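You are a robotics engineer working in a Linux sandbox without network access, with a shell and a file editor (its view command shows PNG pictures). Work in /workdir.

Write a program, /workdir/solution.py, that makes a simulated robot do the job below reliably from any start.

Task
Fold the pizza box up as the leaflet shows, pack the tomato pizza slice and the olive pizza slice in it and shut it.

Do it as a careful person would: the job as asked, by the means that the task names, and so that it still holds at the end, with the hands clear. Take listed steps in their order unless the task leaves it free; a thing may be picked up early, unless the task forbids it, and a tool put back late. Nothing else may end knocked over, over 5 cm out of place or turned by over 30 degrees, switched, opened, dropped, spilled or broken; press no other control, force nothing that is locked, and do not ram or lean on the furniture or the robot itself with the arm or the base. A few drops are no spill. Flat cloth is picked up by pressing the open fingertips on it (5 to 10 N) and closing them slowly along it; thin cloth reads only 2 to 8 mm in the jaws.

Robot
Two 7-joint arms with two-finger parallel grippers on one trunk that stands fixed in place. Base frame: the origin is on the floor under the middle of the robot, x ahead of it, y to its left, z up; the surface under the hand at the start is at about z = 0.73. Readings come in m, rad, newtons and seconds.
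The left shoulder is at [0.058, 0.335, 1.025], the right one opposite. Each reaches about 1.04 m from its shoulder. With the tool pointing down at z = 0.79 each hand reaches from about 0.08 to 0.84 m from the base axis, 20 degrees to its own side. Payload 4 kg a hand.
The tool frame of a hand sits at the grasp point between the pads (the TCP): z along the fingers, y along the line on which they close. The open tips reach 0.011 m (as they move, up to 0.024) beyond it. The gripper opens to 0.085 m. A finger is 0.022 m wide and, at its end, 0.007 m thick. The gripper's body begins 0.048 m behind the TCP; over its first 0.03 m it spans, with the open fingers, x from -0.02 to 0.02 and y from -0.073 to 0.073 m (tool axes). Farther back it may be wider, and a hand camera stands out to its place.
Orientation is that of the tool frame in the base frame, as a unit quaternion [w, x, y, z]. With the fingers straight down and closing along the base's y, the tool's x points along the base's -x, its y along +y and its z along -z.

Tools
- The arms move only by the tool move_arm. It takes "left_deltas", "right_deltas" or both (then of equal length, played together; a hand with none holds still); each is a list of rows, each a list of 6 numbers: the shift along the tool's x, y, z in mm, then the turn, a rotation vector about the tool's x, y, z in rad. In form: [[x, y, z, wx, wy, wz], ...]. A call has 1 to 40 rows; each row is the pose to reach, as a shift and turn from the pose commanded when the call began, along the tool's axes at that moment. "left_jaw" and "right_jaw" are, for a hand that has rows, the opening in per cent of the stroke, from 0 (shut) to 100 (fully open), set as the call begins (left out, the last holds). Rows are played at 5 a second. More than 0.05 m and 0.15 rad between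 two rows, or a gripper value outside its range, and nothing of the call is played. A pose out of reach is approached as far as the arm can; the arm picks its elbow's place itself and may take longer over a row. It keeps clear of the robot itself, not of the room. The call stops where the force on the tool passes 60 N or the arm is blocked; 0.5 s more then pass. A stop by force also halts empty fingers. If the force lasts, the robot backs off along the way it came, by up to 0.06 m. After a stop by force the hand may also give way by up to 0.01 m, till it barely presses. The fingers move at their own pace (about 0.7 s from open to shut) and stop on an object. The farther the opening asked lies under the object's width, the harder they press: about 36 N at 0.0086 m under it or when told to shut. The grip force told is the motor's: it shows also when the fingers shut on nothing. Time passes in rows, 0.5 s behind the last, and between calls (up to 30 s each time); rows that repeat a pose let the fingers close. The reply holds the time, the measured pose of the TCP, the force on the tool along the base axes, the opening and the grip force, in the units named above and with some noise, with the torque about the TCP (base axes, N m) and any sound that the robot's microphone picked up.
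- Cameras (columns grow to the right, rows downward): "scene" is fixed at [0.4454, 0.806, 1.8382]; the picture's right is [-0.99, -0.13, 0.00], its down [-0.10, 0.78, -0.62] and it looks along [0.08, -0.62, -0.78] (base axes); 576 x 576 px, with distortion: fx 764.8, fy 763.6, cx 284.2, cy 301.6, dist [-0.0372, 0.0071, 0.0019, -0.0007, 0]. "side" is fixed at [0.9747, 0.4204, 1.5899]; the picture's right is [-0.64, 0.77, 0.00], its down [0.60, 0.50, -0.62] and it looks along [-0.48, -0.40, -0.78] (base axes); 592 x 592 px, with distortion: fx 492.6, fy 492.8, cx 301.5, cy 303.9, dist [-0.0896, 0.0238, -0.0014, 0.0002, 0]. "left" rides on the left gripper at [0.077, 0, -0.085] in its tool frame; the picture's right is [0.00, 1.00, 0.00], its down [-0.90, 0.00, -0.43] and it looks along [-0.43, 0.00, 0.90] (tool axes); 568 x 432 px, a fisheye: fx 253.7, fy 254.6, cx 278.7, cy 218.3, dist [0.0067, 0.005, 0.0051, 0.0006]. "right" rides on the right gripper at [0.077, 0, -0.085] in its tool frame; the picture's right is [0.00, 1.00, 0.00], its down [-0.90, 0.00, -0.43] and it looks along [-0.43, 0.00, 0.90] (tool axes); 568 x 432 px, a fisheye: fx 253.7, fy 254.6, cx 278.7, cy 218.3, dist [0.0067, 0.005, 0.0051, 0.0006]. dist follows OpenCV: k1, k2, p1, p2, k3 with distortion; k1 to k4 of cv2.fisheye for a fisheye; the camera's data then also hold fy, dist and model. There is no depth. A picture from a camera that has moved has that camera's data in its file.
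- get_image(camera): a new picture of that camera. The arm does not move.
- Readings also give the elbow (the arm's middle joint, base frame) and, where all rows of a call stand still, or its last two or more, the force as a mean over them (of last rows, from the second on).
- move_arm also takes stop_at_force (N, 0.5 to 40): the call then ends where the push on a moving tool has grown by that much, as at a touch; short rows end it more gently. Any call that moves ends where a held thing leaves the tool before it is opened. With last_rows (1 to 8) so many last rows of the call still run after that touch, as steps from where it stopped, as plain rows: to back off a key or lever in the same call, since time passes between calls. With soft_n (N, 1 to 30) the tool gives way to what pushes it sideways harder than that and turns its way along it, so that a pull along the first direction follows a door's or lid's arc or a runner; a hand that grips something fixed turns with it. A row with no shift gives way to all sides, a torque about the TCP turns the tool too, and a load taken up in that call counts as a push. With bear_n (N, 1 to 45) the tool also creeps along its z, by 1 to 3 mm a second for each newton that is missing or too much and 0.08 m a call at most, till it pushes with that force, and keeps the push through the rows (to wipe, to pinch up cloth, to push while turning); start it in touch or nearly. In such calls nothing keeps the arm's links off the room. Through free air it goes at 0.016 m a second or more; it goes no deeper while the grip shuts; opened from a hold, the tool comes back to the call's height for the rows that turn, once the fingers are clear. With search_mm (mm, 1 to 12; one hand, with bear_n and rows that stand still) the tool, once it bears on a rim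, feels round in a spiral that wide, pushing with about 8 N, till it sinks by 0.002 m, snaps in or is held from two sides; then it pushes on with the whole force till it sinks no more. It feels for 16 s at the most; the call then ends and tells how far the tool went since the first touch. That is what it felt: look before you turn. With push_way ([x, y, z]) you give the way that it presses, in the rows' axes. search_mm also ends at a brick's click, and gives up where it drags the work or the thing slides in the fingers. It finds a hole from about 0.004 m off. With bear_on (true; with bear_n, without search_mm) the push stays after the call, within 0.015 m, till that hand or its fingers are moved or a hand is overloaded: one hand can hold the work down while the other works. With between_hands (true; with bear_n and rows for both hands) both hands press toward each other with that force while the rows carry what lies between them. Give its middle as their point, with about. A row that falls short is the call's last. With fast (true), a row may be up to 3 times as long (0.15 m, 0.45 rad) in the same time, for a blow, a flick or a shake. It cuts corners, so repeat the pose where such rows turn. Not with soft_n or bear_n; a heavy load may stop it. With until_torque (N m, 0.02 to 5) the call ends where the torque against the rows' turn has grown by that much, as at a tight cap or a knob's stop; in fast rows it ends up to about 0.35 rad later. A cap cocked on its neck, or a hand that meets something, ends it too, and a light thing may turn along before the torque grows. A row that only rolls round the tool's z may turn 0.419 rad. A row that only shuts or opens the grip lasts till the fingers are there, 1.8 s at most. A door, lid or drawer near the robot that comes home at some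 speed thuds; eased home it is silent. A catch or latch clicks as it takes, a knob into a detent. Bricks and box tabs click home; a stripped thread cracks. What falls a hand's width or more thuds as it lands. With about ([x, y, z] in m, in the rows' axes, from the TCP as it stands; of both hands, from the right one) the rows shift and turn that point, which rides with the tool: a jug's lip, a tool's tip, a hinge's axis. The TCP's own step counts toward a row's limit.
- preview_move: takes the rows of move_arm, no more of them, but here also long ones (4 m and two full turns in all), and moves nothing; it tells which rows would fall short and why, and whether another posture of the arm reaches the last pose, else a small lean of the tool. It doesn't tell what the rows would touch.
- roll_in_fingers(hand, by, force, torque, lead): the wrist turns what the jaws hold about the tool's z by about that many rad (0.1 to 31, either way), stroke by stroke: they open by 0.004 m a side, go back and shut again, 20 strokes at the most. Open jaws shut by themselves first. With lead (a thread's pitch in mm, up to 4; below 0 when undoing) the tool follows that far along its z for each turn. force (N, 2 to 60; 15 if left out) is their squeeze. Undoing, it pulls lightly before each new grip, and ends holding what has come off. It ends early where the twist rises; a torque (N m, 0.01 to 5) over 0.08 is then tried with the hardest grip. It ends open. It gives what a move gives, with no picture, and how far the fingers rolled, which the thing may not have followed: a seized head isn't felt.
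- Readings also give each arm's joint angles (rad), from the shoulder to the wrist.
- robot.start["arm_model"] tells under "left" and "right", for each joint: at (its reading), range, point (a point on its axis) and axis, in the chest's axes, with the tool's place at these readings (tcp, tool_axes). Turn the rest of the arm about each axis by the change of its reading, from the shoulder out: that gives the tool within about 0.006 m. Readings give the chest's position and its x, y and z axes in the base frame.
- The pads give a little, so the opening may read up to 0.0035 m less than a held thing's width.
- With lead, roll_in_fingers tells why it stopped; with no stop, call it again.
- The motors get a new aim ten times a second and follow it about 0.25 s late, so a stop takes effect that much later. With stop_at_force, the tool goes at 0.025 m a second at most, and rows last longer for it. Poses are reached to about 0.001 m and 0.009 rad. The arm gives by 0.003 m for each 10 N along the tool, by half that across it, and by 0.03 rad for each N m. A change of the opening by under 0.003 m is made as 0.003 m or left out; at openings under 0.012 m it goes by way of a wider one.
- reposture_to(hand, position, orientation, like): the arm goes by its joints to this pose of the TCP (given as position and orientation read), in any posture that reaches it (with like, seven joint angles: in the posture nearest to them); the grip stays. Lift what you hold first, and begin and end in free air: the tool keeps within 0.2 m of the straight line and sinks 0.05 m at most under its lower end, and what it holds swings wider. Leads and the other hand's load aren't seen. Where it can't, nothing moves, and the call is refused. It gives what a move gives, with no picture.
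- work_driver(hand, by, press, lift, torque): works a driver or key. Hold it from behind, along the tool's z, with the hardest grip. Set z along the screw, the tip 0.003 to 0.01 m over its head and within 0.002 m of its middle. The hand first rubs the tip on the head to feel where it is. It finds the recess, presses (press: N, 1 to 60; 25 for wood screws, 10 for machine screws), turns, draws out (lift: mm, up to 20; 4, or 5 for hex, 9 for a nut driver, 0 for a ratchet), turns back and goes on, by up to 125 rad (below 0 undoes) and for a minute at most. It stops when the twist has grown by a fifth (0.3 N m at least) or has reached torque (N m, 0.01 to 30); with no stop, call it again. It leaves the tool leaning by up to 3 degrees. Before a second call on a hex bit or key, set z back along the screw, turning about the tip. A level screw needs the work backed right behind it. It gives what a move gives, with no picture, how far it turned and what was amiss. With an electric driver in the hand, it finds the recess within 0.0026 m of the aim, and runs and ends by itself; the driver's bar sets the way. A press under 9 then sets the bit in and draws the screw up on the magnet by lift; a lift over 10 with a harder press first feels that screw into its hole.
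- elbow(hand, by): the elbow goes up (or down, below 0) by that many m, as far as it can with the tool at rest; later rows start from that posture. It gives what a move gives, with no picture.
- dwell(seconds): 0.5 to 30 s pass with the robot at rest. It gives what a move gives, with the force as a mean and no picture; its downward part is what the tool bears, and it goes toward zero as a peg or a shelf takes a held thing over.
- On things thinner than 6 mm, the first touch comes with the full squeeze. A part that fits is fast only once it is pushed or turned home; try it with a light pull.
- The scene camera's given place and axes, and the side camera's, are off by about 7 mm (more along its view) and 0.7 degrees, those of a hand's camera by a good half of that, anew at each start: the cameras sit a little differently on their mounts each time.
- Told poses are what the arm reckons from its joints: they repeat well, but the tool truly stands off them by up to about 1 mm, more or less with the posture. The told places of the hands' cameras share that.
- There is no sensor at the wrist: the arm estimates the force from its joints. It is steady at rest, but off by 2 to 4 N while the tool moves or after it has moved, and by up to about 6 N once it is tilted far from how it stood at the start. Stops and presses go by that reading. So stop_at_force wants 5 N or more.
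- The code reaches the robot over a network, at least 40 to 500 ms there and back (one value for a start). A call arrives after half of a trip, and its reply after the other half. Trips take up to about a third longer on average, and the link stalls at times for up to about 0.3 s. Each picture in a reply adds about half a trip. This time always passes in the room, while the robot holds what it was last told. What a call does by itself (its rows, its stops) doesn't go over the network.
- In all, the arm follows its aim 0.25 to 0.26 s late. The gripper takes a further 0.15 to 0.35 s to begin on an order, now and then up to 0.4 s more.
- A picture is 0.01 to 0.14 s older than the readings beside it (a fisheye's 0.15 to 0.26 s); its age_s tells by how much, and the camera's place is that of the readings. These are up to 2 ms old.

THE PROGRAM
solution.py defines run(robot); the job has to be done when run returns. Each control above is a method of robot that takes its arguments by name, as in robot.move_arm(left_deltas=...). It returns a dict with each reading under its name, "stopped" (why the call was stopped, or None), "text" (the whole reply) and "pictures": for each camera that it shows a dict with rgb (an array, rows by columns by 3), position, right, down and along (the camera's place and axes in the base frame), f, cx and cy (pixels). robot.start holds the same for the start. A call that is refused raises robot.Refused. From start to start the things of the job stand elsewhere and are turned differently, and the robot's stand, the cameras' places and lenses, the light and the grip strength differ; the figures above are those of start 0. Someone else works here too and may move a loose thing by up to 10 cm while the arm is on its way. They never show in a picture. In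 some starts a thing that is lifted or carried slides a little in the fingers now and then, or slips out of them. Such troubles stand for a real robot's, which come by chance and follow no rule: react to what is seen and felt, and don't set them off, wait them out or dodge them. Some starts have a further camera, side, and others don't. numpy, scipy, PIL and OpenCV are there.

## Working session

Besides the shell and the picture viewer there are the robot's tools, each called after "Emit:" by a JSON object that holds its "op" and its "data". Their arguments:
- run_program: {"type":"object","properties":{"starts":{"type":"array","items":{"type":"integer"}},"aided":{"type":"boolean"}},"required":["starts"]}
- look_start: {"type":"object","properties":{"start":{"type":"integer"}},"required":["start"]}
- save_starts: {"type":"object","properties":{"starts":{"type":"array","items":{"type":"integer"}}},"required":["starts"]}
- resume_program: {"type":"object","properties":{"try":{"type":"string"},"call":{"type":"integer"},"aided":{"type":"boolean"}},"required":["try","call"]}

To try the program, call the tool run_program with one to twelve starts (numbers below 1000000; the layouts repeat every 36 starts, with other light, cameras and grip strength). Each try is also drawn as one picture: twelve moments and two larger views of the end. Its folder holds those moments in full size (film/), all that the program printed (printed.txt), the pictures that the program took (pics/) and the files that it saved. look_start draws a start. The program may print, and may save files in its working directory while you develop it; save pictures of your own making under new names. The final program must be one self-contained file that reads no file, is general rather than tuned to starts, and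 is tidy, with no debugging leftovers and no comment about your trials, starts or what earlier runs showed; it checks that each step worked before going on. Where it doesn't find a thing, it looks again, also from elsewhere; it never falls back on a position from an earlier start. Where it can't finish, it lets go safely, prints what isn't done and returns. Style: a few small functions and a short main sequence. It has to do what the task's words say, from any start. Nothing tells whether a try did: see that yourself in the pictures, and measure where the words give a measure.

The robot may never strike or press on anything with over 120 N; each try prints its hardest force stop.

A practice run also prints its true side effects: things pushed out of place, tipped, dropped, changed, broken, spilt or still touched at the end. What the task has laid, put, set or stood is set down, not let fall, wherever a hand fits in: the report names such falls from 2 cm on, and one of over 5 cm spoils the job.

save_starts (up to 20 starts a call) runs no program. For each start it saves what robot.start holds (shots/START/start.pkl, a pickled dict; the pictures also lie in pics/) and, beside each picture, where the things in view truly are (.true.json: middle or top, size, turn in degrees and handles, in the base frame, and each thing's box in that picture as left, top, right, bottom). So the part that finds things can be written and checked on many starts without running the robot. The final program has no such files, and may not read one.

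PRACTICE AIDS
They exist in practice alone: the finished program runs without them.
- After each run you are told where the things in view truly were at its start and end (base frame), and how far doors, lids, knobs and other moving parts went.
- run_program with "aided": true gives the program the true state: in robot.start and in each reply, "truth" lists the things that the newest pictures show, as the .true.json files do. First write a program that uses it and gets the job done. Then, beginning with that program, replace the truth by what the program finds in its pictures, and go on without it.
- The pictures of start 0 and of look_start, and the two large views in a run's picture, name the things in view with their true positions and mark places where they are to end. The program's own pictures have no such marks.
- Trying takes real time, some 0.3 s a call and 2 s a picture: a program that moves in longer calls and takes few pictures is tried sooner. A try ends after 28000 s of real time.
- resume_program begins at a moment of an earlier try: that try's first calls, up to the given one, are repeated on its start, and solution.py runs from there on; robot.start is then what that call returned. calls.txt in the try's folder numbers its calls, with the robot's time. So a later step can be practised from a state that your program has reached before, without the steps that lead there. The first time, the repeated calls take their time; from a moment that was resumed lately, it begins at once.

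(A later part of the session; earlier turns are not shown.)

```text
truly, parts that move: pizza box left side turns from 90 (shut) to 0 (open) degrees: 0 at the start, 0 to 148.4 on the way, 90 at the end; pizza box back wall turns from 90 (shut) to 0 (open) degrees: -0 at the start, -2.6 to 90.5 on the way, 87.8 at the end; pizza box front wall turns from 90 (shut) to 0 (open) degrees: -0 at the start, -0.1 to 90.5 on the way, 89.5 at the end; pizza box left back ear turns from 90 (shut) to 0 (open) degrees: 0 at the start, -26.1 to 158 on the way, 90.2 at the end; pizza box left front ear turns from 90 (shut) to 0 (open) degrees: -0 at the start, -26.2 to 156.1 on the way, 89.6 at the end; pizza box wall top turns from 90 (shut) to 0 (open) degrees: -0 at the start, -0 to 103 on the way, 94 at the end; pizza box right side turns from 90 (shut) to 0 (open) degrees: 0 at the start, 0 to 148.6 on the way, 90.7 at the end; pizza box inner wall turns from 90 (shut) to 0 (open) degrees: -0 at the start, -0 to 105.2 on the way, 85.2 at the end

start 724: the program ran to its end; ended at 654 s after 334 calls; force stops 0; side effects: none; picture: runs/078_start724/film.png
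truly, at the start (base frame, m): pizza box middle [0.367, -0.083, 0.731], turned 180.0 degrees; tomato pizza slice middle [0.317, 0.289, 0.75], turned 62.0 degrees; pizza box inside top [0.367, -0.084, 0.732], turned 180.0 degrees; olive pizza slice middle [0.394, 0.251, 0.75], turned 67.0 degrees; bottle pump middle [0.501, 0.57, 0.796], turned 0.0 degrees; pizza box leaflet middle [0.732, -0.117, 0.863], turned -72.0 degrees; pizza box left side middle [0.484, -0.084, 0.731], turned to 0.0 degrees (shut 90.0, open 0.0); palm brush middle [0.58, 0.575, 0.774], turned 90.0 degrees; pizza box left back ear middle [0.483, -0.204, 0.731], turned to 0.0 degrees (shut 90.0, open 0.0); serving board middle [0.355, 0.27, 0.736], turned -26.0 degrees; pizza box left front ear middle [0.485, 0.037, 0.731], turned to -0.0 degrees (shut 90.0, open 0.0); pizza box back wall middle [0.366, -0.204, 0.731], turned to -0.0 degrees (shut 90.0, open 0.0); pizza box left lid wing middle [0.474, -0.326, 0.731], turned to 0.0 degrees (shut 90.0, open 0.0); pizza box front wall middle [0.368, 0.038, 0.731], turned to -0.0 degrees (shut 90.0, open 0.0); small wooden board middle [0.585, 0.645, 0.771], turned -90.0 degrees; pizza box wall top middle [0.369, 0.066, 0.731], turned to -0.0 degrees (shut 90.0, open 0.0)
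truly, at the end (base frame, m): pizza box middle [0.309, -0.009, 0.731], turned 180.0 degrees; tomato pizza slice middle [0.315, -0.059, 0.74], turned -180.0 degrees; pizza box inside top [0.309, -0.01, 0.732], turned 180.0 degrees; olive pizza slice middle [0.317, 0.044, 0.74], turned -173.0 degrees; pizza box wall top middle [0.309, 0.083, 0.783], turned to 93.9 degrees (shut 90.0, open 0.0); pizza box front wall middle [0.309, 0.086, 0.757], turned to 89.5 degrees (shut 90.0, open 0.0); pizza box inner wall middle [0.309, 0.08, 0.757], turned to 85.3 degrees (shut 90.0, open 0.0); pizza box right front ear middle [0.247, 0.083, 0.757], turned to 89.6 degrees (shut 90.0, open 0.0); pizza box right lid wing middle [0.222, -0.251, 0.752], turned to 93.0 degrees (shut 90.0, open 0.0); pizza box left front ear middle [0.371, 0.083, 0.757], turned to 89.6 degrees (shut 90.0, open 0.0); pizza box right back ear middle [0.245, -0.1, 0.757], turned to 92.9 degrees (shut 90.0, open 0.0); pizza box right side middle [0.218, -0.009, 0.757], turned to 90.4 degrees (shut 90.0, open 0.0); pizza box lid middle [0.308, -0.247, 0.731], turned to -0.3 degrees (shut 90.0, open 0.0); pizza box left lid wing middle [0.394, -0.251, 0.752], turned to 93.4 degrees (shut 90.0, open 0.0); pizza box left back ear middle [0.372, -0.1, 0.757], turned to 93.7 degrees (shut 90.0, open 0.0); pizza box back wall middle [0.308, -0.13, 0.731], turned to 0.2 degrees (shut 90.0, open 0.0)
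truly, parts that move: pizza box left side turns from 90 (shut) to 0 (open) degrees: 0 at the start, 0 to 150.1 on the way, 89.9 at the end; pizza box left back ear turns from 90 (shut) to 0 (open) degrees: 0 at the start, -27.7 to 158.5 on the way, 93.7 at the end; pizza box left front ear turns from 90 (shut) to 0 (open) degrees: -0 at the start, -27.7 to 157.9 on the way, 89.6 at the end; pizza box back wall turns from 90 (shut) to 0 (open) degrees: -0 at the start, -4.5 to 82.1 on the way, 0.2 at the end; pizza box left lid wing turns from 90 (shut) to 0 (open) degrees: 0 at the start, 0 to 157.5 on the way, 93.4 at the end; pizza box front wall turns from 90 (shut) to 0 (open) degrees: -0 at the start, -0.1 to 90.6 on the way, 89.5 at the end; pizza box wall top turns from 90 (shut) to 0 (open) degrees: -0 at the start, -0 to 100.7 on the way, 93.9 at the end; pizza box inner wall turns from 90 (shut) to 0 (open) degrees: -0 at the start, -0 to 105.7 on the way, 85.3 at the end
packing the slices: the left hand cannot reach
packing the slices: the left hand cannot reach
packing the slices: the left hand cannot reach
packing the slices: the left hand cannot reach
Stopped: packing the slices did not work. Not done: packing the slices, shutting the lid.

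start 727: the program ran to its end; ended at 454 s after 224 calls; force stops 0; side effects: none; picture: runs/078_start727/film.png
truly, at the start (base frame, m): pizza box middle [0.388, -0.208, 0.731], turned -180.0 degrees; tomato pizza slice middle [0.353, 0.158, 0.75], turned 166.0 degrees; pizza box inside top [0.388, -0.209, 0.732], turned -180.0 degrees; olive pizza slice middle [0.371, 0.242, 0.75], turned 171.0 degrees; pizza box leaflet middle [0.662, -0.217, 0.863], turned -87.0 degrees; pizza box left side middle [0.505, -0.207, 0.731], turned to 0.0 degrees (shut 90.0, open 0.0); pizza box left back ear middle [0.506, -0.327, 0.731], turned to 0.0 degrees (shut 90.0, open 0.0); pizza box back wall middle [0.389, -0.329, 0.731], turned to -0.0 degrees (shut 90.0, open 0.0); pizza box left front ear middle [0.504, -0.086, 0.731], turned to -0.0 degrees (shut 90.0, open 0.0); serving board middle [0.362, 0.2, 0.736], turned 78.0 degrees; pizza box front wall middle [0.387, -0.087, 0.731], turned to -0.0 degrees (shut 90.0, open 0.0); bottle pump middle [0.501, 0.52, 0.796], turned 0.0 degrees; pizza box wall top middle [0.387, -0.059, 0.731], turned to -0.0 degrees (shut 90.0, open 0.0); pizza box left lid wing middle [0.498, -0.449, 0.731], turned to 0.0 degrees (shut 90.0, open 0.0); pizza box right side middle [0.271, -0.209, 0.731], turned to 0.0 degrees (shut 90.0, open 0.0); pizza box inner wall middle [0.387, -0.031, 0.731], turned to -0.0 degrees (shut 90.0, open 0.0)
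truly, at the end (base frame, m): pizza box middle [0.358, -0.21, 0.731], turned 175.0 degrees; tomato pizza slice middle [0.353, 0.158, 0.75], turned 166.0 degrees; pizza box inside top [0.358, -0.211, 0.732], turned 175.0 degrees; olive pizza slice middle [0.371, 0.242, 0.75], turned 171.0 degrees; pizza box inner wall middle [0.371, -0.049, 0.765], turned to 40.5 degrees (shut 90.0, open 0.0); pizza box right front ear middle [0.303, -0.118, 0.757], turned to 100.0 degrees (shut 90.0, open 0.0); pizza box left front ear middle [0.427, -0.124, 0.757], turned to 93.2 degrees (shut 90.0, open 0.0); pizza box wall top middle [0.37, -0.062, 0.74], turned to 14.8 degrees (shut 90.0, open 0.0); pizza box right back ear middle [0.288, -0.295, 0.757], turned to 92.7 degrees (shut 90.0, open 0.0); pizza box front wall middle [0.368, -0.09, 0.735], turned to 9.3 degrees (shut 90.0, open 0.0); pizza box right side middle [0.267, -0.202, 0.757], turned to 89.6 degrees (shut 90.0, open 0.0); pizza box left back ear middle [0.414, -0.305, 0.757], turned to 92.6 degrees (shut 90.0, open 0.0); pizza box lid middle [0.339, -0.446, 0.731], turned to 0.0 degrees (shut 90.0, open 0.0); pizza box back wall middle [0.348, -0.33, 0.731], turned to -0.0 degrees (shut 90.0, open 0.0); pizza box right lid wing middle [0.231, -0.441, 0.731], turned to 0.1 degrees (shut 90.0, open 0.0); pizza box left side middle [0.449, -0.217, 0.757], turned to 89.7 degrees (shut 90.0, open 0.0)
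truly, parts that move: pizza box left side turns from 90 (shut) to 0 (open) degrees: 0 at the start, 0 to 149.9 on the way, 89.7 at the end; pizza box left back ear turns from 90 (shut) to 0 (open) degrees: 0 at the start, -27.7 to 157.1 on the way, 92.6 at the end; pizza box back wall turns from 90 (shut) to 0 (open) degrees: -0 at the start, -0.1 to 0.4 on the way, -0 at the end; pizza box left front ear turns from 90 (shut) to 0 (open) degrees: -0 at the start, -27.7 to 158.4 on the way, 93.2 at the end; pizza box front wall turns from 90 (shut) to 0 (open) degrees: -0 at the start, -0.4 to 23.6 on the way, 9.3 at the end; pizza box wall top turns from 90 (shut) to 0 (open) degrees: -0 at the start, -0 to 34.4 on the way, 14.8 at the end; pizza box left lid wing turns from 90 (shut) to 0 (open) degrees: 0 at the start, 0 to 0.4 on the way, 0.3 at the end; pizza box right side turns from 90 (shut) to 0 (open) degrees: 0 at the start, 0 to 149.7 on the way, 89.6 at the end
the front wall: the edge does not come up
the front wall: the edge does not come up
the front wall: the edge does not come up
Stopped: the front wall did not work. Not done: the front wall, the inner wall, the back wall, the front's lock, the near wing, the far wing, the flap, packing the slices, shutting the lid.

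start 728: the program ran to its end; ended at 685 s after 340 calls; force stops 0; side effects: none; picture: runs/078_start728/film.png
truly, at the start (base frame, m): pizza box middle [0.452, -0.217, 0.731], turned -171.0 degrees; tomato pizza slice middle [0.474, 0.169, 0.75], turned 112.0 degrees; pizza box inside top [0.452, -0.218, 0.732], turned -171.0 degrees; olive pizza slice middle [0.553, 0.205, 0.75], turned 117.0 degrees; serving board middle [0.513, 0.187, 0.736], turned 24.0 degrees; pizza box inner wall middle [0.424, -0.042, 0.731], turned to -0.0 degrees (shut 90.0, open 0.0); pizza box left front ear middle [0.548, -0.079, 0.731], turned to -0.0 degrees (shut 90.0, open 0.0); pizza box left side middle [0.568, -0.199, 0.731], turned to 0.0 degrees (shut 90.0, open 0.0); pizza box wall top middle [0.429, -0.07, 0.731], turned to -0.0 degrees (shut 90.0, open 0.0); pizza box back wall middle [0.471, -0.336, 0.731], turned to -0.0 degrees (shut 90.0, open 0.0); pizza box left back ear middle [0.586, -0.317, 0.731], turned to 0.0 degrees (shut 90.0, open 0.0); pizza box front wall middle [0.433, -0.098, 0.731], turned to -0.0 degrees (shut 90.0, open 0.0); pizza box right side middle [0.336, -0.235, 0.731], turned to 0.0 degrees (shut 90.0, open 0.0); pizza box leaflet middle [0.774, -0.175, 0.863], turned -83.0 degrees; pizza box right back ear middle [0.356, -0.354, 0.731], turned to 0.0 degrees (shut 90.0, open 0.0); pizza box right front ear middle [0.318, -0.115, 0.731], turned to -0.0 degrees (shut 90.0, open 0.0)
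truly, at the end (base frame, m): pizza box middle [0.395, -0.054, 0.731], turned 180.0 degrees; tomato pizza slice middle [0.397, -0.106, 0.74], turned -179.0 degrees; pizza box inside top [0.395, -0.055, 0.732], turned 180.0 degrees; olive pizza slice middle [0.396, -0.033, 0.74], turned -180.0 degrees; pizza box wall top middle [0.395, 0.039, 0.783], turned to 94.4 degrees (shut 90.0, open 0.0); pizza box lid middle [0.395, -0.06, 0.783], turned to 92.0 degrees (shut 90.0, open 0.0); pizza box lid flap middle [0.395, 0.032, 0.762], turned to 87.8 degrees (shut 90.0, open 0.0); pizza box front wall middle [0.395, 0.041, 0.757], turned to 89.5 degrees (shut 90.0, open 0.0); pizza box inner wall middle [0.395, 0.036, 0.757], turned to 84.8 degrees (shut 90.0, open 0.0); pizza box right front ear middle [0.334, 0.038, 0.756], turned to 89.6 degrees (shut 90.0, open 0.0); pizza box left front ear middle [0.457, 0.038, 0.757], turned to 89.6 degrees (shut 90.0, open 0.0); pizza box right lid wing middle [0.308, -0.055, 0.763], turned to 92.7 degrees (shut 90.0, open 0.0); pizza box back wall middle [0.395, -0.15, 0.757], turned to 87.7 degrees (shut 90.0, open 0.0); pizza box right side middle [0.304, -0.054, 0.757], turned to 90.8 degrees (shut 90.0, open 0.0); pizza box right back ear middle [0.332, -0.146, 0.756], turned to 90.6 degrees (shut 90.0, open 0.0); pizza box left lid wing middle [0.481, -0.056, 0.763], turned to 94.5 degrees (shut 90.0, open 0.0)
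truly, parts that move: pizza box inner wall turns from 90 (shut) to 0 (open) degrees: -0 at the start, -0 to 105 on the way, 84.8 at the end; pizza box left front ear turns from 90 (shut) to 0 (open) degrees: -0 at the start, -27.3 to 156.6 on the way, 89.6 at the end; pizza box left side turns from 90 (shut) to 0 (open) degrees: 0 at the start, 0 to 148.8 on the way, 89.7 at the end; pizza box wall top turns from 90 (shut) to 0 (open) degrees: -0 at the start, -0 to 100.1 on the way, 94.4 at the end; pizza box back wall turns from 90 (shut) to 0 (open) degrees: -0 at the start, -2.9 to 90.5 on the way, 87.7 at the end; pizza box left back ear turns from 90 (shut) to 0 (open) degrees: 0 at the start, -27.3 to 155.6 on the way, 89.9 at the end; pizza box front wall turns from 90 (shut) to 0 (open) degrees: -0 at the start, -0.1 to 90.5 on the way, 89.5 at the end; pizza box right side turns from 90 (shut) to 0 (open) degrees: 0 at the start, 0 to 148.9 on the way, 90.8 at the end

start 729: the program ran to its end; ended at 466 s after 231 calls; force stops 0; side effects: none; picture: runs/078_start729/film.png
truly, at the start (base frame, m): pizza box middle [0.397, -0.149, 0.731], turned 167.0 degrees; tomato pizza slice middle [0.475, 0.139, 0.75], turned -167.0 degrees; pizza box inside top [0.397, -0.15, 0.732], turned 167.0 degrees; olive pizza slice middle [0.453, 0.222, 0.75], turned -162.0 degrees; pizza box left back ear middle [0.484, -0.292, 0.731], turned to 0.0 degrees (shut 90.0, open 0.0); serving board middle [0.464, 0.181, 0.736], turned 105.0 degrees; pizza box left side middle [0.511, -0.175, 0.731], turned to 0.0 degrees (shut 90.0, open 0.0); pizza box back wall middle [0.37, -0.267, 0.731], turned to -0.0 degrees (shut 90.0, open 0.0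); bottle pump middle [0.551, 0.47, 0.796], turned 0.0 degrees; pizza box leaflet middle [0.738, -0.269, 0.863], turned -107.0 degrees; pizza box left lid wing middle [0.448, -0.409, 0.731], turned to 0.0 degrees (shut 90.0, open 0.0); pizza box left front ear middle [0.538, -0.057, 0.731], turned to -0.0 degrees (shut 90.0, open 0.0); pizza box lid middle [0.344, -0.381, 0.731], turned to 0.0 degrees (shut 90.0, open 0.0); pizza box front wall middle [0.424, -0.031, 0.731], turned to -0.0 degrees (shut 90.0, open 0.0); pizza box inner wall middle [0.437, 0.023, 0.731], turned to -0.0 degrees (shut 90.0, open 0.0); pizza box right back ear middle [0.256, -0.24, 0.731], turned to 0.0 degrees (shut 90.0, open 0.0)
truly, at the end (base frame, m): pizza box middle [0.4, -0.199, 0.731], turned -180.0 degrees; tomato pizza slice middle [0.475, 0.139, 0.75], turned -167.0 degrees; pizza box inside top [0.4, -0.2, 0.732], turned -180.0 degrees; olive pizza slice middle [0.453, 0.222, 0.75], turned -162.0 degrees; pizza box right front ear middle [0.337, -0.109, 0.757], turned to 94.2 degrees (shut 90.0, open 0.0); pizza box right back ear middle [0.337, -0.29, 0.757], turned to 92.9 degrees (shut 90.0, open 0.0); pizza box left front ear middle [0.462, -0.107, 0.757], turned to 91.4 degrees (shut 90.0, open 0.0); pizza box inner wall middle [0.399, -0.024, 0.745], turned to 15.8 degrees (shut 90.0, open 0.0); pizza box wall top middle [0.399, -0.05, 0.735], turned to 2.4 degrees (shut 90.0, open 0.0); pizza box front wall middle [0.399, -0.078, 0.733], turned to 4.2 degrees (shut 90.0, open 0.0); pizza box left back ear middle [0.464, -0.289, 0.757], turned to 92.7 degrees (shut 90.0, open 0.0); pizza box lid middle [0.401, -0.436, 0.731], turned to 0.0 degrees (shut 90.0, open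 0.0); pizza box back wall middle [0.4, -0.319, 0.731], turned to -0.0 degrees (shut 90.0, open 0.0); pizza box right side middle [0.309, -0.199, 0.757], turned to 89.6 degrees (shut 90.0, open 0.0); pizza box right lid wing middle [0.292, -0.441, 0.731], turned to 0.3 degrees (shut 90.0, open 0.0); pizza box left side middle [0.491, -0.198, 0.757], turned to 88.6 degrees (shut 90.0, open 0.0)
truly, parts that move: pizza box left back ear turns from 90 (shut) to 0 (open) degrees: 0 at the start, -26.3 to 157.6 on the way, 92.7 at the end; pizza box left side turns from 90 (shut) to 0 (open) degrees: 0 at the start, 0 to 148.5 on the way, 88.6 at the end; pizza box back wall turns from 90 (shut) to 0 (open) degrees: -0 at the start, -0.4 to 0.3 on the way, -0 at the end; pizza box left lid wing turns from 90 (shut) to 0 (open) degrees: 0 at the start, 0 to 0.4 on the way, 0.4 at the end; pizza box left front ear turns from 90 (shut) to 0 (open) degrees: -0 at the start, -26.4 to 156 on the way, 91.4 at the end; pizza box lid turns from 90 (shut) to 0 (open) degrees: 0 at the start, -0.3 to 0.3 on the way, 0 at the end; pizza box front wall turns from 90 (shut) to 0 (open) degrees: -0 at the start, -0.2 to 11.9 on the way, 4.2 at the end; pizza box inner wall turns from 90 (shut) to 0 (open) degrees: -0 at the start, -0 to 33.7 on the way, 15.8 at the end
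the front wall: the edge does not come up
the front wall: the edge does not come up
the front wall: the edge does not come up
Stopped: the front wall did not work. Not done: the front wall, the inner wall, the back wall, the front's lock, the near wing, the far wing, the flap, packing the slices, shutting the lid.

start 730: the program ran to its end; ended at 710 s after 348 calls; force stops 0; side effects: none; picture: runs/078_start730/film.png
truly, at the start (base frame, m): pizza box middle [0.345, -0.012, 0.731], turned -175.0 degrees; tomato pizza slice middle [0.508, 0.197, 0.751], turned -128.0 degrees; pizza box inside top [0.345, -0.013, 0.732], turned -175.0 degrees; olive pizza slice middle [0.439, 0.248, 0.751], turned -123.0 degrees; pizza box left back ear middle [0.471, -0.122, 0.731], turned to 0.0 degrees (shut 90.0, open 0.0); pizza box leaflet middle [0.761, -0.055, 0.863], turned -89.0 degrees; serving board middle [0.474, 0.223, 0.737], turned 144.0 degrees; pizza box left side middle [0.461, -0.003, 0.731], turned to 0.0 degrees (shut 90.0, open 0.0); pizza box left lid wing middle [0.473, -0.244, 0.731], turned to 0.0 degrees (shut 90.0, open 0.0); pizza box back wall middle [0.355, -0.133, 0.731], turned to -0.0 degrees (shut 90.0, open 0.0); pizza box left front ear middle [0.451, 0.118, 0.731], turned to -0.0 degrees (shut 90.0, open 0.0); pizza box inner wall middle [0.33, 0.164, 0.731], turned to -0.0 degrees (shut 90.0, open 0.0); bottle pump middle [0.551, 0.57, 0.796], turned 0.0 degrees; pizza box wall top middle [0.332, 0.136, 0.731], turned to -0.0 degrees (shut 90.0, open 0.0); pizza box lid middle [0.364, -0.249, 0.731], turned to 0.0 degrees (shut 90.0, open 0.0); pizza box front wall middle [0.335, 0.108, 0.731], turned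 to -0.0 degrees (shut 90.0, open 0.0)
truly, at the end (base frame, m): pizza box middle [0.341, -0.023, 0.731], turned 180.0 degrees; tomato pizza slice middle [0.343, -0.073, 0.74], turned 1.0 degrees; pizza box inside top [0.341, -0.025, 0.732], turned 180.0 degrees; olive pizza slice middle [0.344, 0.003, 0.74], turned 0.0 degrees; pizza box wall top middle [0.341, 0.069, 0.783], turned to 93.2 degrees (shut 90.0, open 0.0); pizza box lid middle [0.341, -0.029, 0.781], turned to 93.4 degrees (shut 90.0, open 0.0); pizza box front wall middle [0.341, 0.071, 0.757], turned to 89.5 degrees (shut 90.0, open 0.0); pizza box inner wall middle [0.341, 0.066, 0.757], turned to 86.0 degrees (shut 90.0, open 0.0); pizza box lid flap middle [0.341, 0.063, 0.757], turned to 86.5 degrees (shut 90.0, open 0.0); pizza box right front ear middle [0.279, 0.069, 0.757], turned to 89.6 degrees (shut 90.0, open 0.0); pizza box left front ear middle [0.403, 0.069, 0.757], turned to 89.6 degrees (shut 90.0, open 0.0); pizza box right lid wing middle [0.255, -0.025, 0.76], turned to 93.7 degrees (shut 90.0, open 0.0); pizza box back wall middle [0.341, -0.119, 0.757], turned to 87.8 degrees (shut 90.0, open 0.0); pizza box right back ear middle [0.277, -0.115, 0.757], turned to 90.5 degrees (shut 90.0, open 0.0); pizza box right side middle [0.25, -0.023, 0.757], turned to 89.9 degrees (shut 90.0, open 0.0); pizza box left back ear middle [0.404, -0.116, 0.757], turned to 90.3 degrees (shut 90.0, open 0.0)
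truly, parts that move: pizza box left back ear turns from 90 (shut) to 0 (open) degrees: 0 at the start, -27.7 to 157.2 on the way, 90.3 at the end; pizza box left side turns from 90 (shut) to 0 (open) degrees: 0 at the start, 0 to 149.9 on the way, 89.8 at the end; pizza box left lid wing turns from 90 (shut) to 0 (open) degrees: 0 at the start, 0 to 157.8 on the way, 93.4 at the end; pizza box back wall turns from 90 (shut) to 0 (open) degrees: -0 at the start, -3.7 to 90.5 on the way, 87.8 at the end; pizza box left front ear turns from 90 (shut) to 0 (open) degrees: -0 at the start, -27.7 to 155.7 on the way, 89.6 at the end; pizza box inner wall turns from 90 (shut) to 0 (open) degrees: -0 at the start, -0 to 106 on the way, 86 at the end; pizza box wall top turns from 90 (shut) to 0 (open) degrees: -0 at the start, -0 to 100.6 on the way, 93.2 at the end; pizza box lid turns from 90 (shut) to 0 (open) degrees: 0 at the start, -1.2 to 93.4 on the way, 93.4 at the end

start 731: the program ran to its end; ended at 717 s after 340 calls; force stops 0; side effects: none; picture: runs/078_start731/film.png
truly, at the start (base frame, m): pizza box middle [0.522, -0.071, 0.731], turned -178.0 degrees; tomato pizza slice middle [0.638, 0.228, 0.75], turned -104.0 degrees; pizza box inside top [0.522, -0.072, 0.732], turned -178.0 degrees; olive pizza slice middle [0.554, 0.247, 0.75], turned -99.0 degrees; pizza box back wall middle [0.526, -0.191, 0.731], turned to -0.0 degrees (shut 90.0, open 0.0); pizza box right back ear middle [0.41, -0.194, 0.731], turned to 0.0 degrees (shut 90.0, open 0.0); bottle pump middle [0.651, 0.52, 0.796], turned 0.0 degrees; pizza box lid middle [0.53, -0.308, 0.731], turned to 0.0 degrees (shut 90.0, open 0.0); pizza box left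 back ear middle [0.643, -0.187, 0.731], turned to 0.0 degrees (shut 90.0, open 0.0); pizza box right side middle [0.405, -0.074, 0.731], turned to 0.0 degrees (shut 90.0, open 0.0); pizza box right lid wing middle [0.422, -0.315, 0.731], turned to 0.0 degrees (shut 90.0, open 0.0); pizza box left side middle [0.639, -0.067, 0.731], turned to 0.0 degrees (shut 90.0, open 0.0); pizza box left lid wing middle [0.638, -0.309, 0.731], turned to 0.0 degrees (shut 90.0, open 0.0); serving board middle [0.596, 0.238, 0.736], turned 168.0 degrees; pizza box front wall middle [0.519, 0.05, 0.731], turned to -0.0 degrees (shut 90.0, open 0.0); pizza box lid flap middle [0.534, -0.421, 0.731], turned to 0.0 degrees (shut 90.0, open 0.0)
truly, at the end (base frame, m): pizza box middle [0.439, -0.01, 0.731], turned 180.0 degrees; tomato pizza slice middle [0.44, -0.061, 0.74], turned 5.0 degrees; pizza box inside top [0.439, -0.011, 0.732], turned 180.0 degrees; olive pizza slice middle [0.442, 0.013, 0.74], turned 3.0 degrees; pizza box wall top middle [0.439, 0.083, 0.783], turned to 94.0 degrees (shut 90.0, open 0.0); pizza box lid middle [0.439, -0.015, 0.781], turned to 93.7 degrees (shut 90.0, open 0.0); pizza box front wall middle [0.439, 0.085, 0.757], turned to 89.5 degrees (shut 90.0, open 0.0); pizza box inner wall middle [0.439, 0.08, 0.757], turned to 85.2 degrees (shut 90.0, open 0.0); pizza box right front ear middle [0.378, 0.083, 0.757], turned to 89.6 degrees (shut 90.0, open 0.0); pizza box lid flap middle [0.439, 0.076, 0.756], turned to 86.2 degrees (shut 90.0, open 0.0); pizza box left front ear middle [0.501, 0.082, 0.757], turned to 89.6 degrees (shut 90.0, open 0.0); pizza box back wall middle [0.438, -0.105, 0.757], turned to 87.8 degrees (shut 90.0, open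 0.0); pizza box right lid wing middle [0.352, -0.011, 0.76], turned to 92.6 degrees (shut 90.0, open 0.0); pizza box right back ear middle [0.375, -0.102, 0.757], turned to 89.5 degrees (shut 90.0, open 0.0); pizza box right side middle [0.348, -0.009, 0.757], turned to 90.0 degrees (shut 90.0, open 0.0); pizza box left back ear middle [0.501, -0.103, 0.757], turned to 89.5 degrees (shut 90.0, open 0.0)
truly, parts that move: pizza box back wall turns from 90 (shut) to 0 (open) degrees: -0 at the start, -4.1 to 90.5 on the way, 87.8 at the end; pizza box right back ear turns from 90 (shut) to 0 (open) degrees: 0 at the start, -27.7 to 154.5 on the way, 89.5 at the end; pizza box lid turns from 90 (shut) to 0 (open) degrees: 0 at the start, -2.8 to 93.7 on the way, 93.7 at the end; pizza box left back ear turns from 90 (shut) to 0 (open) degrees: 0 at the start, -26 to 157.3 on the way, 89.5 at the end; pizza box right side turns from 90 (shut) to 0 (open) degrees: 0 at the start, 0 to 149.8 on the way, 90 at the end; pizza box right lid wing turns from 90 (shut) to 0 (open) degrees: 0 at the start, 0 to 156.4 on the way, 92.6 at the end; pizza box left side turns from 90 (shut) to 0 (open) degrees: 0 at the start, 0 to 148.4 on the way, 89.7 at the end; pizza box left lid wing turns from 90 (shut) to 0 (open) degrees: 0 at the start, 0 to 160.2 on the way, 94.9 at the end

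start 734: the program ran to its end; ended at 732 s after 346 calls; force stops 0; side effects: none; picture: runs/078_start734/film.png
truly, at the start (base frame, m): pizza box middle [0.41, -0.141, 0.731], turned -160.0 degrees; tomato pizza slice middle [0.414, 0.141, 0.751], turned 77.0 degrees; pizza box inside top [0.41, -0.142, 0.732], turned -160.0 degrees; olive pizza slice middle [0.499, 0.125, 0.751], turned 82.0 degrees; serving board middle [0.456, 0.133, 0.737], turned -11.0 degrees; pizza box left front ear middle [0.478, 0.013, 0.731], turned to 0.6 degrees (shut 90.0, open 0.0); pizza box back wall middle [0.451, -0.254, 0.731], turned to 0.0 degrees (shut 90.0, open 0.0); pizza box left back ear middle [0.56, -0.214, 0.731], turned to 0.0 degrees (shut 90.0, open 0.0); bottle pump middle [0.551, 0.52, 0.796], turned 0.0 degrees; pizza box leaflet middle [0.722, -0.124, 0.863], turned -85.0 degrees; pizza box left side middle [0.52, -0.101, 0.731], turned to 0.1 degrees (shut 90.0, open 0.0); pizza box inner wall middle [0.349, 0.025, 0.731], turned to -0.0 degrees (shut 90.0, open 0.0); pizza box lid middle [0.491, -0.364, 0.731], turned to 0.0 degrees (shut 90.0, open 0.0); pizza box left lid wing middle [0.594, -0.331, 0.731], turned to 0.0 degrees (shut 90.0, open 0.0); pizza box wall top middle [0.359, -0.001, 0.731], turned to -0.0 degrees (shut 90.0, open 0.0); pizza box right back ear middle [0.341, -0.294, 0.731], turned to 0.0 degrees (shut 90.0, open 0.0)
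truly, at the end (base frame, m): pizza box middle [0.343, -0.098, 0.731], turned 180.0 degrees; tomato pizza slice middle [0.343, -0.156, 0.74], turned 180.0 degrees; pizza box inside top [0.343, -0.099, 0.732], turned 180.0 degrees; olive pizza slice middle [0.344, -0.078, 0.74], turned -180.0 degrees; pizza box wall top middle [0.344, -0.005, 0.783], turned to 93.2 degrees (shut 90.0, open 0.0); pizza box lid middle [0.343, -0.103, 0.78], turned to 93.8 degrees (shut 90.0, open 0.0); pizza box front wall middle [0.344, -0.003, 0.757], turned to 89.5 degrees (shut 90.0, open 0.0); pizza box inner wall middle [0.344, -0.008, 0.757], turned to 86.0 degrees (shut 90.0, open 0.0); pizza box right front ear middle [0.282, -0.005, 0.756], turned to 90.0 degrees (shut 90.0, open 0.0); pizza box lid flap middle [0.344, -0.012, 0.756], turned to 86.1 degrees (shut 90.0, open 0.0); pizza box left front ear middle [0.406, -0.006, 0.757], turned to 89.6 degrees (shut 90.0, open 0.0); pizza box back wall middle [0.343, -0.193, 0.757], turned to 87.8 degrees (shut 90.0, open 0.0); pizza box right lid wing middle [0.258, -0.1, 0.759], turned to 94.5 degrees (shut 90.0, open 0.0); pizza box right back ear middle [0.28, -0.189, 0.756], turned to 90.5 degrees (shut 90.0, open 0.0); pizza box right side middle [0.253, -0.097, 0.757], turned to 90.7 degrees (shut 90.0, open 0.0); pizza box left back ear middle [0.406, -0.19, 0.757], turned to 90.2 degrees (shut 90.0, open 0.0)
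truly, parts that move: pizza box left front ear turns from 90 (shut) to 0 (open) degrees: 0.6 at the start, -27.1 to 159.5 on the way, 89.6 at the end; pizza box back wall turns from 90 (shut) to 0 (open) degrees: 0 at the start, -2.7 to 90.5 on the way, 87.8 at the end; pizza box left back ear turns from 90 (shut) to 0 (open) degrees: 0 at the start, -27.1 to 158.6 on the way, 90.2 at the end; pizza box left side turns from 90 (shut) to 0 (open) degrees: 0.1 at the start, 0.1 to 148.7 on the way, 89.7 at the end; pizza box inner wall turns from 90 (shut) to 0 (open) degrees: -0 at the start, -0 to 105.6 on the way, 86 at the end; pizza box lid turns from 90 (shut) to 0 (open) degrees: 0 at the start, -3.2 to 93.8 on the way, 93.8 at the end; pizza box left lid wing turns from 90 (shut) to 0 (open) degrees: 0 at the start, 0 to 157.5 on the way, 93.8 at the end; pizza box wall top turns from 90 (shut) to 0 (open) degrees: -0 at the start, -0 to 100.9 on the way, 93.2 at the end

start 737: the program ran to its end; ended at 775 s after 345 calls; force stops 0; side effects: none; picture: runs/078_start737/film.png
truly, at the start (base frame, m): pizza box middle [0.572, -0.018, 0.731], turned -153.0 degrees; tomato pizza slice middle [0.582, 0.353, 0.75], turned 4.0 degrees; pizza box inside top [0.572, -0.019, 0.732], turned -153.0 degrees; olive pizza slice middle [0.591, 0.268, 0.75], turned 9.0 degrees; serving board middle [0.586, 0.31, 0.736], turned -84.0 degrees; pizza box inner wall middle [0.491, 0.139, 0.731], turned to -0.0 degrees (shut 90.0, open 0.0); bottle pump middle [0.651, 0.62, 0.796], turned 0.0 degrees; pizza box right side middle [0.467, -0.072, 0.731], turned to 0.0 degrees (shut 90.0, open 0.0); pizza box left front ear middle [0.62, 0.143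, 0.731], turned to -0.0 degrees (shut 90.0, open 0.0); pizza box wall top middle [0.504, 0.114, 0.731], turned to -0.0 degrees (shut 90.0, open 0.0); pizza box right back ear middle [0.522, -0.178, 0.731], turned to 0.0 degrees (shut 90.0, open 0.0); pizza box front wall middle [0.517, 0.089, 0.731], turned to -0.0 degrees (shut 90.0, open 0.0); pizza box right front ear middle [0.412, 0.037, 0.731], turned to -0.0 degrees (shut 90.0, open 0.0); pizza box back wall middle [0.627, -0.126, 0.731], turned to -0.0 degrees (shut 90.0, open 0.0); pizza box right lid wing middle [0.585, -0.283, 0.731], turned to 0.0 degrees (shut 90.0, open 0.0); palm brush middle [0.73, 0.625, 0.774], turned 90.0 degrees
truly, at the end (base frame, m): pizza box middle [0.441, -0.008, 0.731], turned 180.0 degrees; tomato pizza slice middle [0.441, -0.062, 0.74], turned 0.0 degrees; pizza box inside top [0.441, -0.009, 0.732], turned 180.0 degrees; olive pizza slice middle [0.443, 0.012, 0.74], turned -1.0 degrees; pizza box wall top middle [0.442, 0.085, 0.783], turned to 93.3 degrees (shut 90.0, open 0.0); pizza box lid middle [0.441, -0.013, 0.781], turned to 93.5 degrees (shut 90.0, open 0.0); pizza box front wall middle [0.442, 0.087, 0.757], turned to 89.5 degrees (shut 90.0, open 0.0); pizza box inner wall middle [0.442, 0.082, 0.757], turned to 85.9 degrees (shut 90.0, open 0.0); pizza box right front ear middle [0.38, 0.085, 0.757], turned to 89.6 degrees (shut 90.0, open 0.0); pizza box lid flap middle [0.441, 0.079, 0.757], turned to 86.4 degrees (shut 90.0, open 0.0); pizza box left front ear middle [0.503, 0.085, 0.757], turned to 89.6 degrees (shut 90.0, open 0.0); pizza box right lid wing middle [0.356, -0.009, 0.76], turned to 95.1 degrees (shut 90.0, open 0.0); pizza box back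 wall middle [0.441, -0.103, 0.757], turned to 87.8 degrees (shut 90.0, open 0.0); pizza box right back ear middle [0.377, -0.1, 0.757], turned to 89.5 degrees (shut 90.0, open 0.0); pizza box right side middle [0.35, -0.007, 0.757], turned to 89.6 degrees (shut 90.0, open 0.0); pizza box left back ear middle [0.504, -0.1, 0.757], turned to 89.5 degrees (shut 90.0, open 0.0)
truly, parts that move: pizza box inner wall turns from 90 (shut) to 0 (open) degrees: -0 at the start, -0 to 105.7 on the way, 85.9 at the end; pizza box right side turns from 90 (shut) to 0 (open) degrees: 0 at the start, 0 to 147.8 on the way, 89.6 at the end; pizza box left front ear turns from 90 (shut) to 0 (open) degrees: -0 at the start, -25.7 to 157.8 on the way, 89.6 at the end; pizza box wall top turns from 90 (shut) to 0 (open) degrees: -0 at the start, -0 to 102.4 on the way, 93.3 at the end; pizza box right back ear turns from 90 (shut) to 0 (open) degrees: 0 at the start, -24.4 to 160.3 on the way, 89.5 at the end; pizza box front wall turns from 90 (shut) to 0 (open) degrees: -0 at the start, -0.1 to 90.6 on the way, 89.5 at the end; pizza box right front ear turns from 90 (shut) to 0 (open) degrees: -0 at the start, -24.4 to 172 on the way, 89.6 at the end; pizza box back wall turns from 90 (shut) to 0 (open) degrees: -0 at the start, -4.2 to 90.5 on the way, 87.8 at the end

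start 750: the program ran to its end; ended at 762 s after 351 calls; force stops 0; side effects: none; picture: runs/078_start750/film.png
truly, at the start (base frame, m): pizza box middle [0.436, -0.1, 0.731], turned 164.0 degrees; tomato pizza slice middle [0.518, 0.231, 0.751], turned -59.0 degrees; pizza box inside top [0.436, -0.101, 0.732], turned 164.0 degrees; olive pizza slice middle [0.446, 0.184, 0.752], turned -54.0 degrees; pizza box left back ear middle [0.515, -0.248, 0.731], turned to 0.0 degrees (shut 90.0, open 0.0); pizza box back wall middle [0.403, -0.216, 0.731], turned to 0.0 degrees (shut 90.0, open 0.0); pizza box left side middle [0.549, -0.133, 0.731], turned to -0.0 degrees (shut 90.0, open 0.0); pizza box left lid wing middle [0.473, -0.362, 0.731], turned to -0.0 degrees (shut 90.0, open 0.0); pizza box lid middle [0.37, -0.328, 0.731], turned to 0.0 degrees (shut 90.0, open 0.0); pizza box right back ear middle [0.291, -0.183, 0.731], turned to 0.0 degrees (shut 90.0, open 0.0); pizza box leaflet middle [0.78, -0.242, 0.863], turned -89.0 degrees; serving board middle [0.482, 0.207, 0.737], turned -147.0 degrees; pizza box inner wall middle [0.486, 0.07, 0.731], turned to -0.1 degrees (shut 90.0, open 0.0); pizza box right lid wing middle [0.265, -0.302, 0.731], turned to 0.0 degrees (shut 90.0, open 0.0); pizza box right side middle [0.324, -0.067, 0.731], turned to 0.0 degrees (shut 90.0, open 0.0); pizza box left front ear middle [0.582, -0.016, 0.731], turned to -0.0 degrees (shut 90.0, open 0.0)
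truly, at the end (base frame, m): pizza box middle [0.392, -0.036, 0.731], turned -180.0 degrees; tomato pizza slice middle [0.395, -0.084, 0.74], turned 0.0 degrees; pizza box inside top [0.392, -0.037, 0.732], turned -180.0 degrees; olive pizza slice middle [0.395, -0.01, 0.74], turned -1.0 degrees; pizza box wall top middle [0.392, 0.056, 0.783], turned to 94.3 degrees (shut 90.0, open 0.0); pizza box lid middle [0.392, -0.042, 0.781], turned to 93.3 degrees (shut 90.0, open 0.0); pizza box lid flap middle [0.392, 0.05, 0.758], turned to 86.6 degrees (shut 90.0, open 0.0); pizza box front wall middle [0.392, 0.059, 0.757], turned to 89.5 degrees (shut 90.0, open 0.0); pizza box inner wall middle [0.392, 0.053, 0.757], turned to 84.9 degrees (shut 90.0, open 0.0); pizza box right front ear middle [0.331, 0.056, 0.757], turned to 89.6 degrees (shut 90.0, open 0.0); pizza box left front ear middle [0.454, 0.056, 0.757], turned to 89.6 degrees (shut 90.0, open 0.0); pizza box back wall middle [0.392, -0.132, 0.757], turned to 87.8 degrees (shut 90.0, open 0.0); pizza box right back ear middle [0.329, -0.129, 0.757], turned to 89.7 degrees (shut 90.0, open 0.0); pizza box right lid wing middle [0.305, -0.038, 0.76], turned to 91.8 degrees (shut 90.0, open 0.0); pizza box right side middle [0.301, -0.036, 0.757], turned to 90.1 degrees (shut 90.0, open 0.0); pizza box left back ear middle [0.456, -0.129, 0.757], turned to 89.6 degrees (shut 90.0, open 0.0)
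truly, parts that move: pizza box left back ear turns from 90 (shut) to 0 (open) degrees: 0 at the start, -25.7 to 159.1 on the way, 89.6 at the end; pizza box back wall turns from 90 (shut) to 0 (open) degrees: 0 at the start, -2.1 to 90.5 on the way, 87.8 at the end; pizza box left side turns from 90 (shut) to 0 (open) degrees: -0 at the start, -0 to 148.2 on the way, 89.9 at the end; pizza box left lid wing turns from 90 (shut) to 0 (open) degrees: -0 at the start, -0 to 157.7 on the way, 94 at the end; pizza box lid turns from 90 (shut) to 0 (open) degrees: 0 at the start, -0.4 to 93.3 on the way, 93.3 at the end; pizza box right back ear turns from 90 (shut) to 0 (open) degrees: 0 at the start, -27.1 to 156.3 on the way, 89.7 at the end; pizza box inner wall turns from 90 (shut) to 0 (open) degrees: -0.1 at the start, -0.1 to 104.5 on the way, 84.9 at the end; pizza box right lid wing turns from 90 (shut) to 0 (open) degrees: 0 at the start, 0 to 155.1 on the way, 91.8 at the end
```

```bash
cd /workdir; for d in runs/078_*; do echo "$(basename $d) $(ls $d/pics | grep png | sed -E 's/^[0-9]+_(.).*/\1/' | tr -d '\n') $(cut -c1-200 $d/printed.txt | tr '\n' ';')"; done
```

```text
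078_start720 lrsslrlrlrlrllrrlrllrllrllrrlrllrllrrlrrlrrlrlrllrrlrrlrrlrlllrlllrllrrlr 
078_start721 lrsslrlrlrlrllrrlrllrllrllrrlrllrllrrlrrlrrlrlrllrrlrrlrrlrlllrlllrllrrlr 
078_start722 lrsslrlrlrlrllrrlrllrllrrlrrlrllrllrrlrrlrrlrlrllrrlrrlrrlrlllrlllrllrrlr 
078_start724 lrsslrlrlrlrllrrlrllrllrllrrlrllrllrrlrrlrrlrlrllrrlrrlrrlrlllrllllrlrlrlr packing the slices: the left hand cannot reach;packing the slices: the left hand cannot reach;packing the slices: the left hand cannot reach;packing the slices: the left hand cannot reach;Stopped: packing the slices did not work. Not done: packing the slices, shutting the lid.;
078_start727 lrsslrlrlrlrllrrlrllrllrllrrlrllrllrllrllr the front wall: the edge does not come up;the front wall: the edge does not come up;the front wall: the edge does not come up;Stopped: the front wall did not work. Not done: the front wall, the inner wall, the back wall, the front's lock, the near wing, the far wing, the flap, packing the slices, shutting the lid.;
078_start728 lrsslrlrlrlrllrrlrllrllrrlrrlrllrllrrlrrlrrlrlrllrrlrrlrrlrlllrlllrllrrlr 
078_start729 lrsslrlrlrlrllrrlrllrllrllrrlrllrllrllrlrllr the front wall: the edge does not come up;the front wall: the edge does not come up;the front wall: the edge does not come up;Stopped: the front wall did not work. Not done: the front wall, the inner wall, the back wall, the front's lock, the near wing, the far wing, the flap, packing the slices, shutting the lid.;
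078_start730 lrsslrlrlrlrlrllrrlrllrllrllrrlrllrllrrlrrlrrlrlrllrrlrrlrrlrlllrlllrllrrlr 
078_start731 lrsslrlrlrlrllrrlrllrllrllrrlrllrllrrlrrlrrlrlrllrrlrrlrrlrlllrlllrllrrlr 
078_start734 lrsslrlrlrlrlrllrrlrllrllrrlrrlrllrllrrlrrlrrlrlrllrrlrrlrrlrlllrlllrllrrlr 
078_start737 lrsslrlrlrlrllrrlrllrllrllrrlrllrllrrlrrlrrlrlrllrrlrrlrrlrlllrlllrllrrlr 
078_start750 lrsslrlrlrlrlrllrrlrllrllrrlrrlrllrllrrlrrlrrlrlrllrrlrrlrrlrlllrlllrllrrlr 
```

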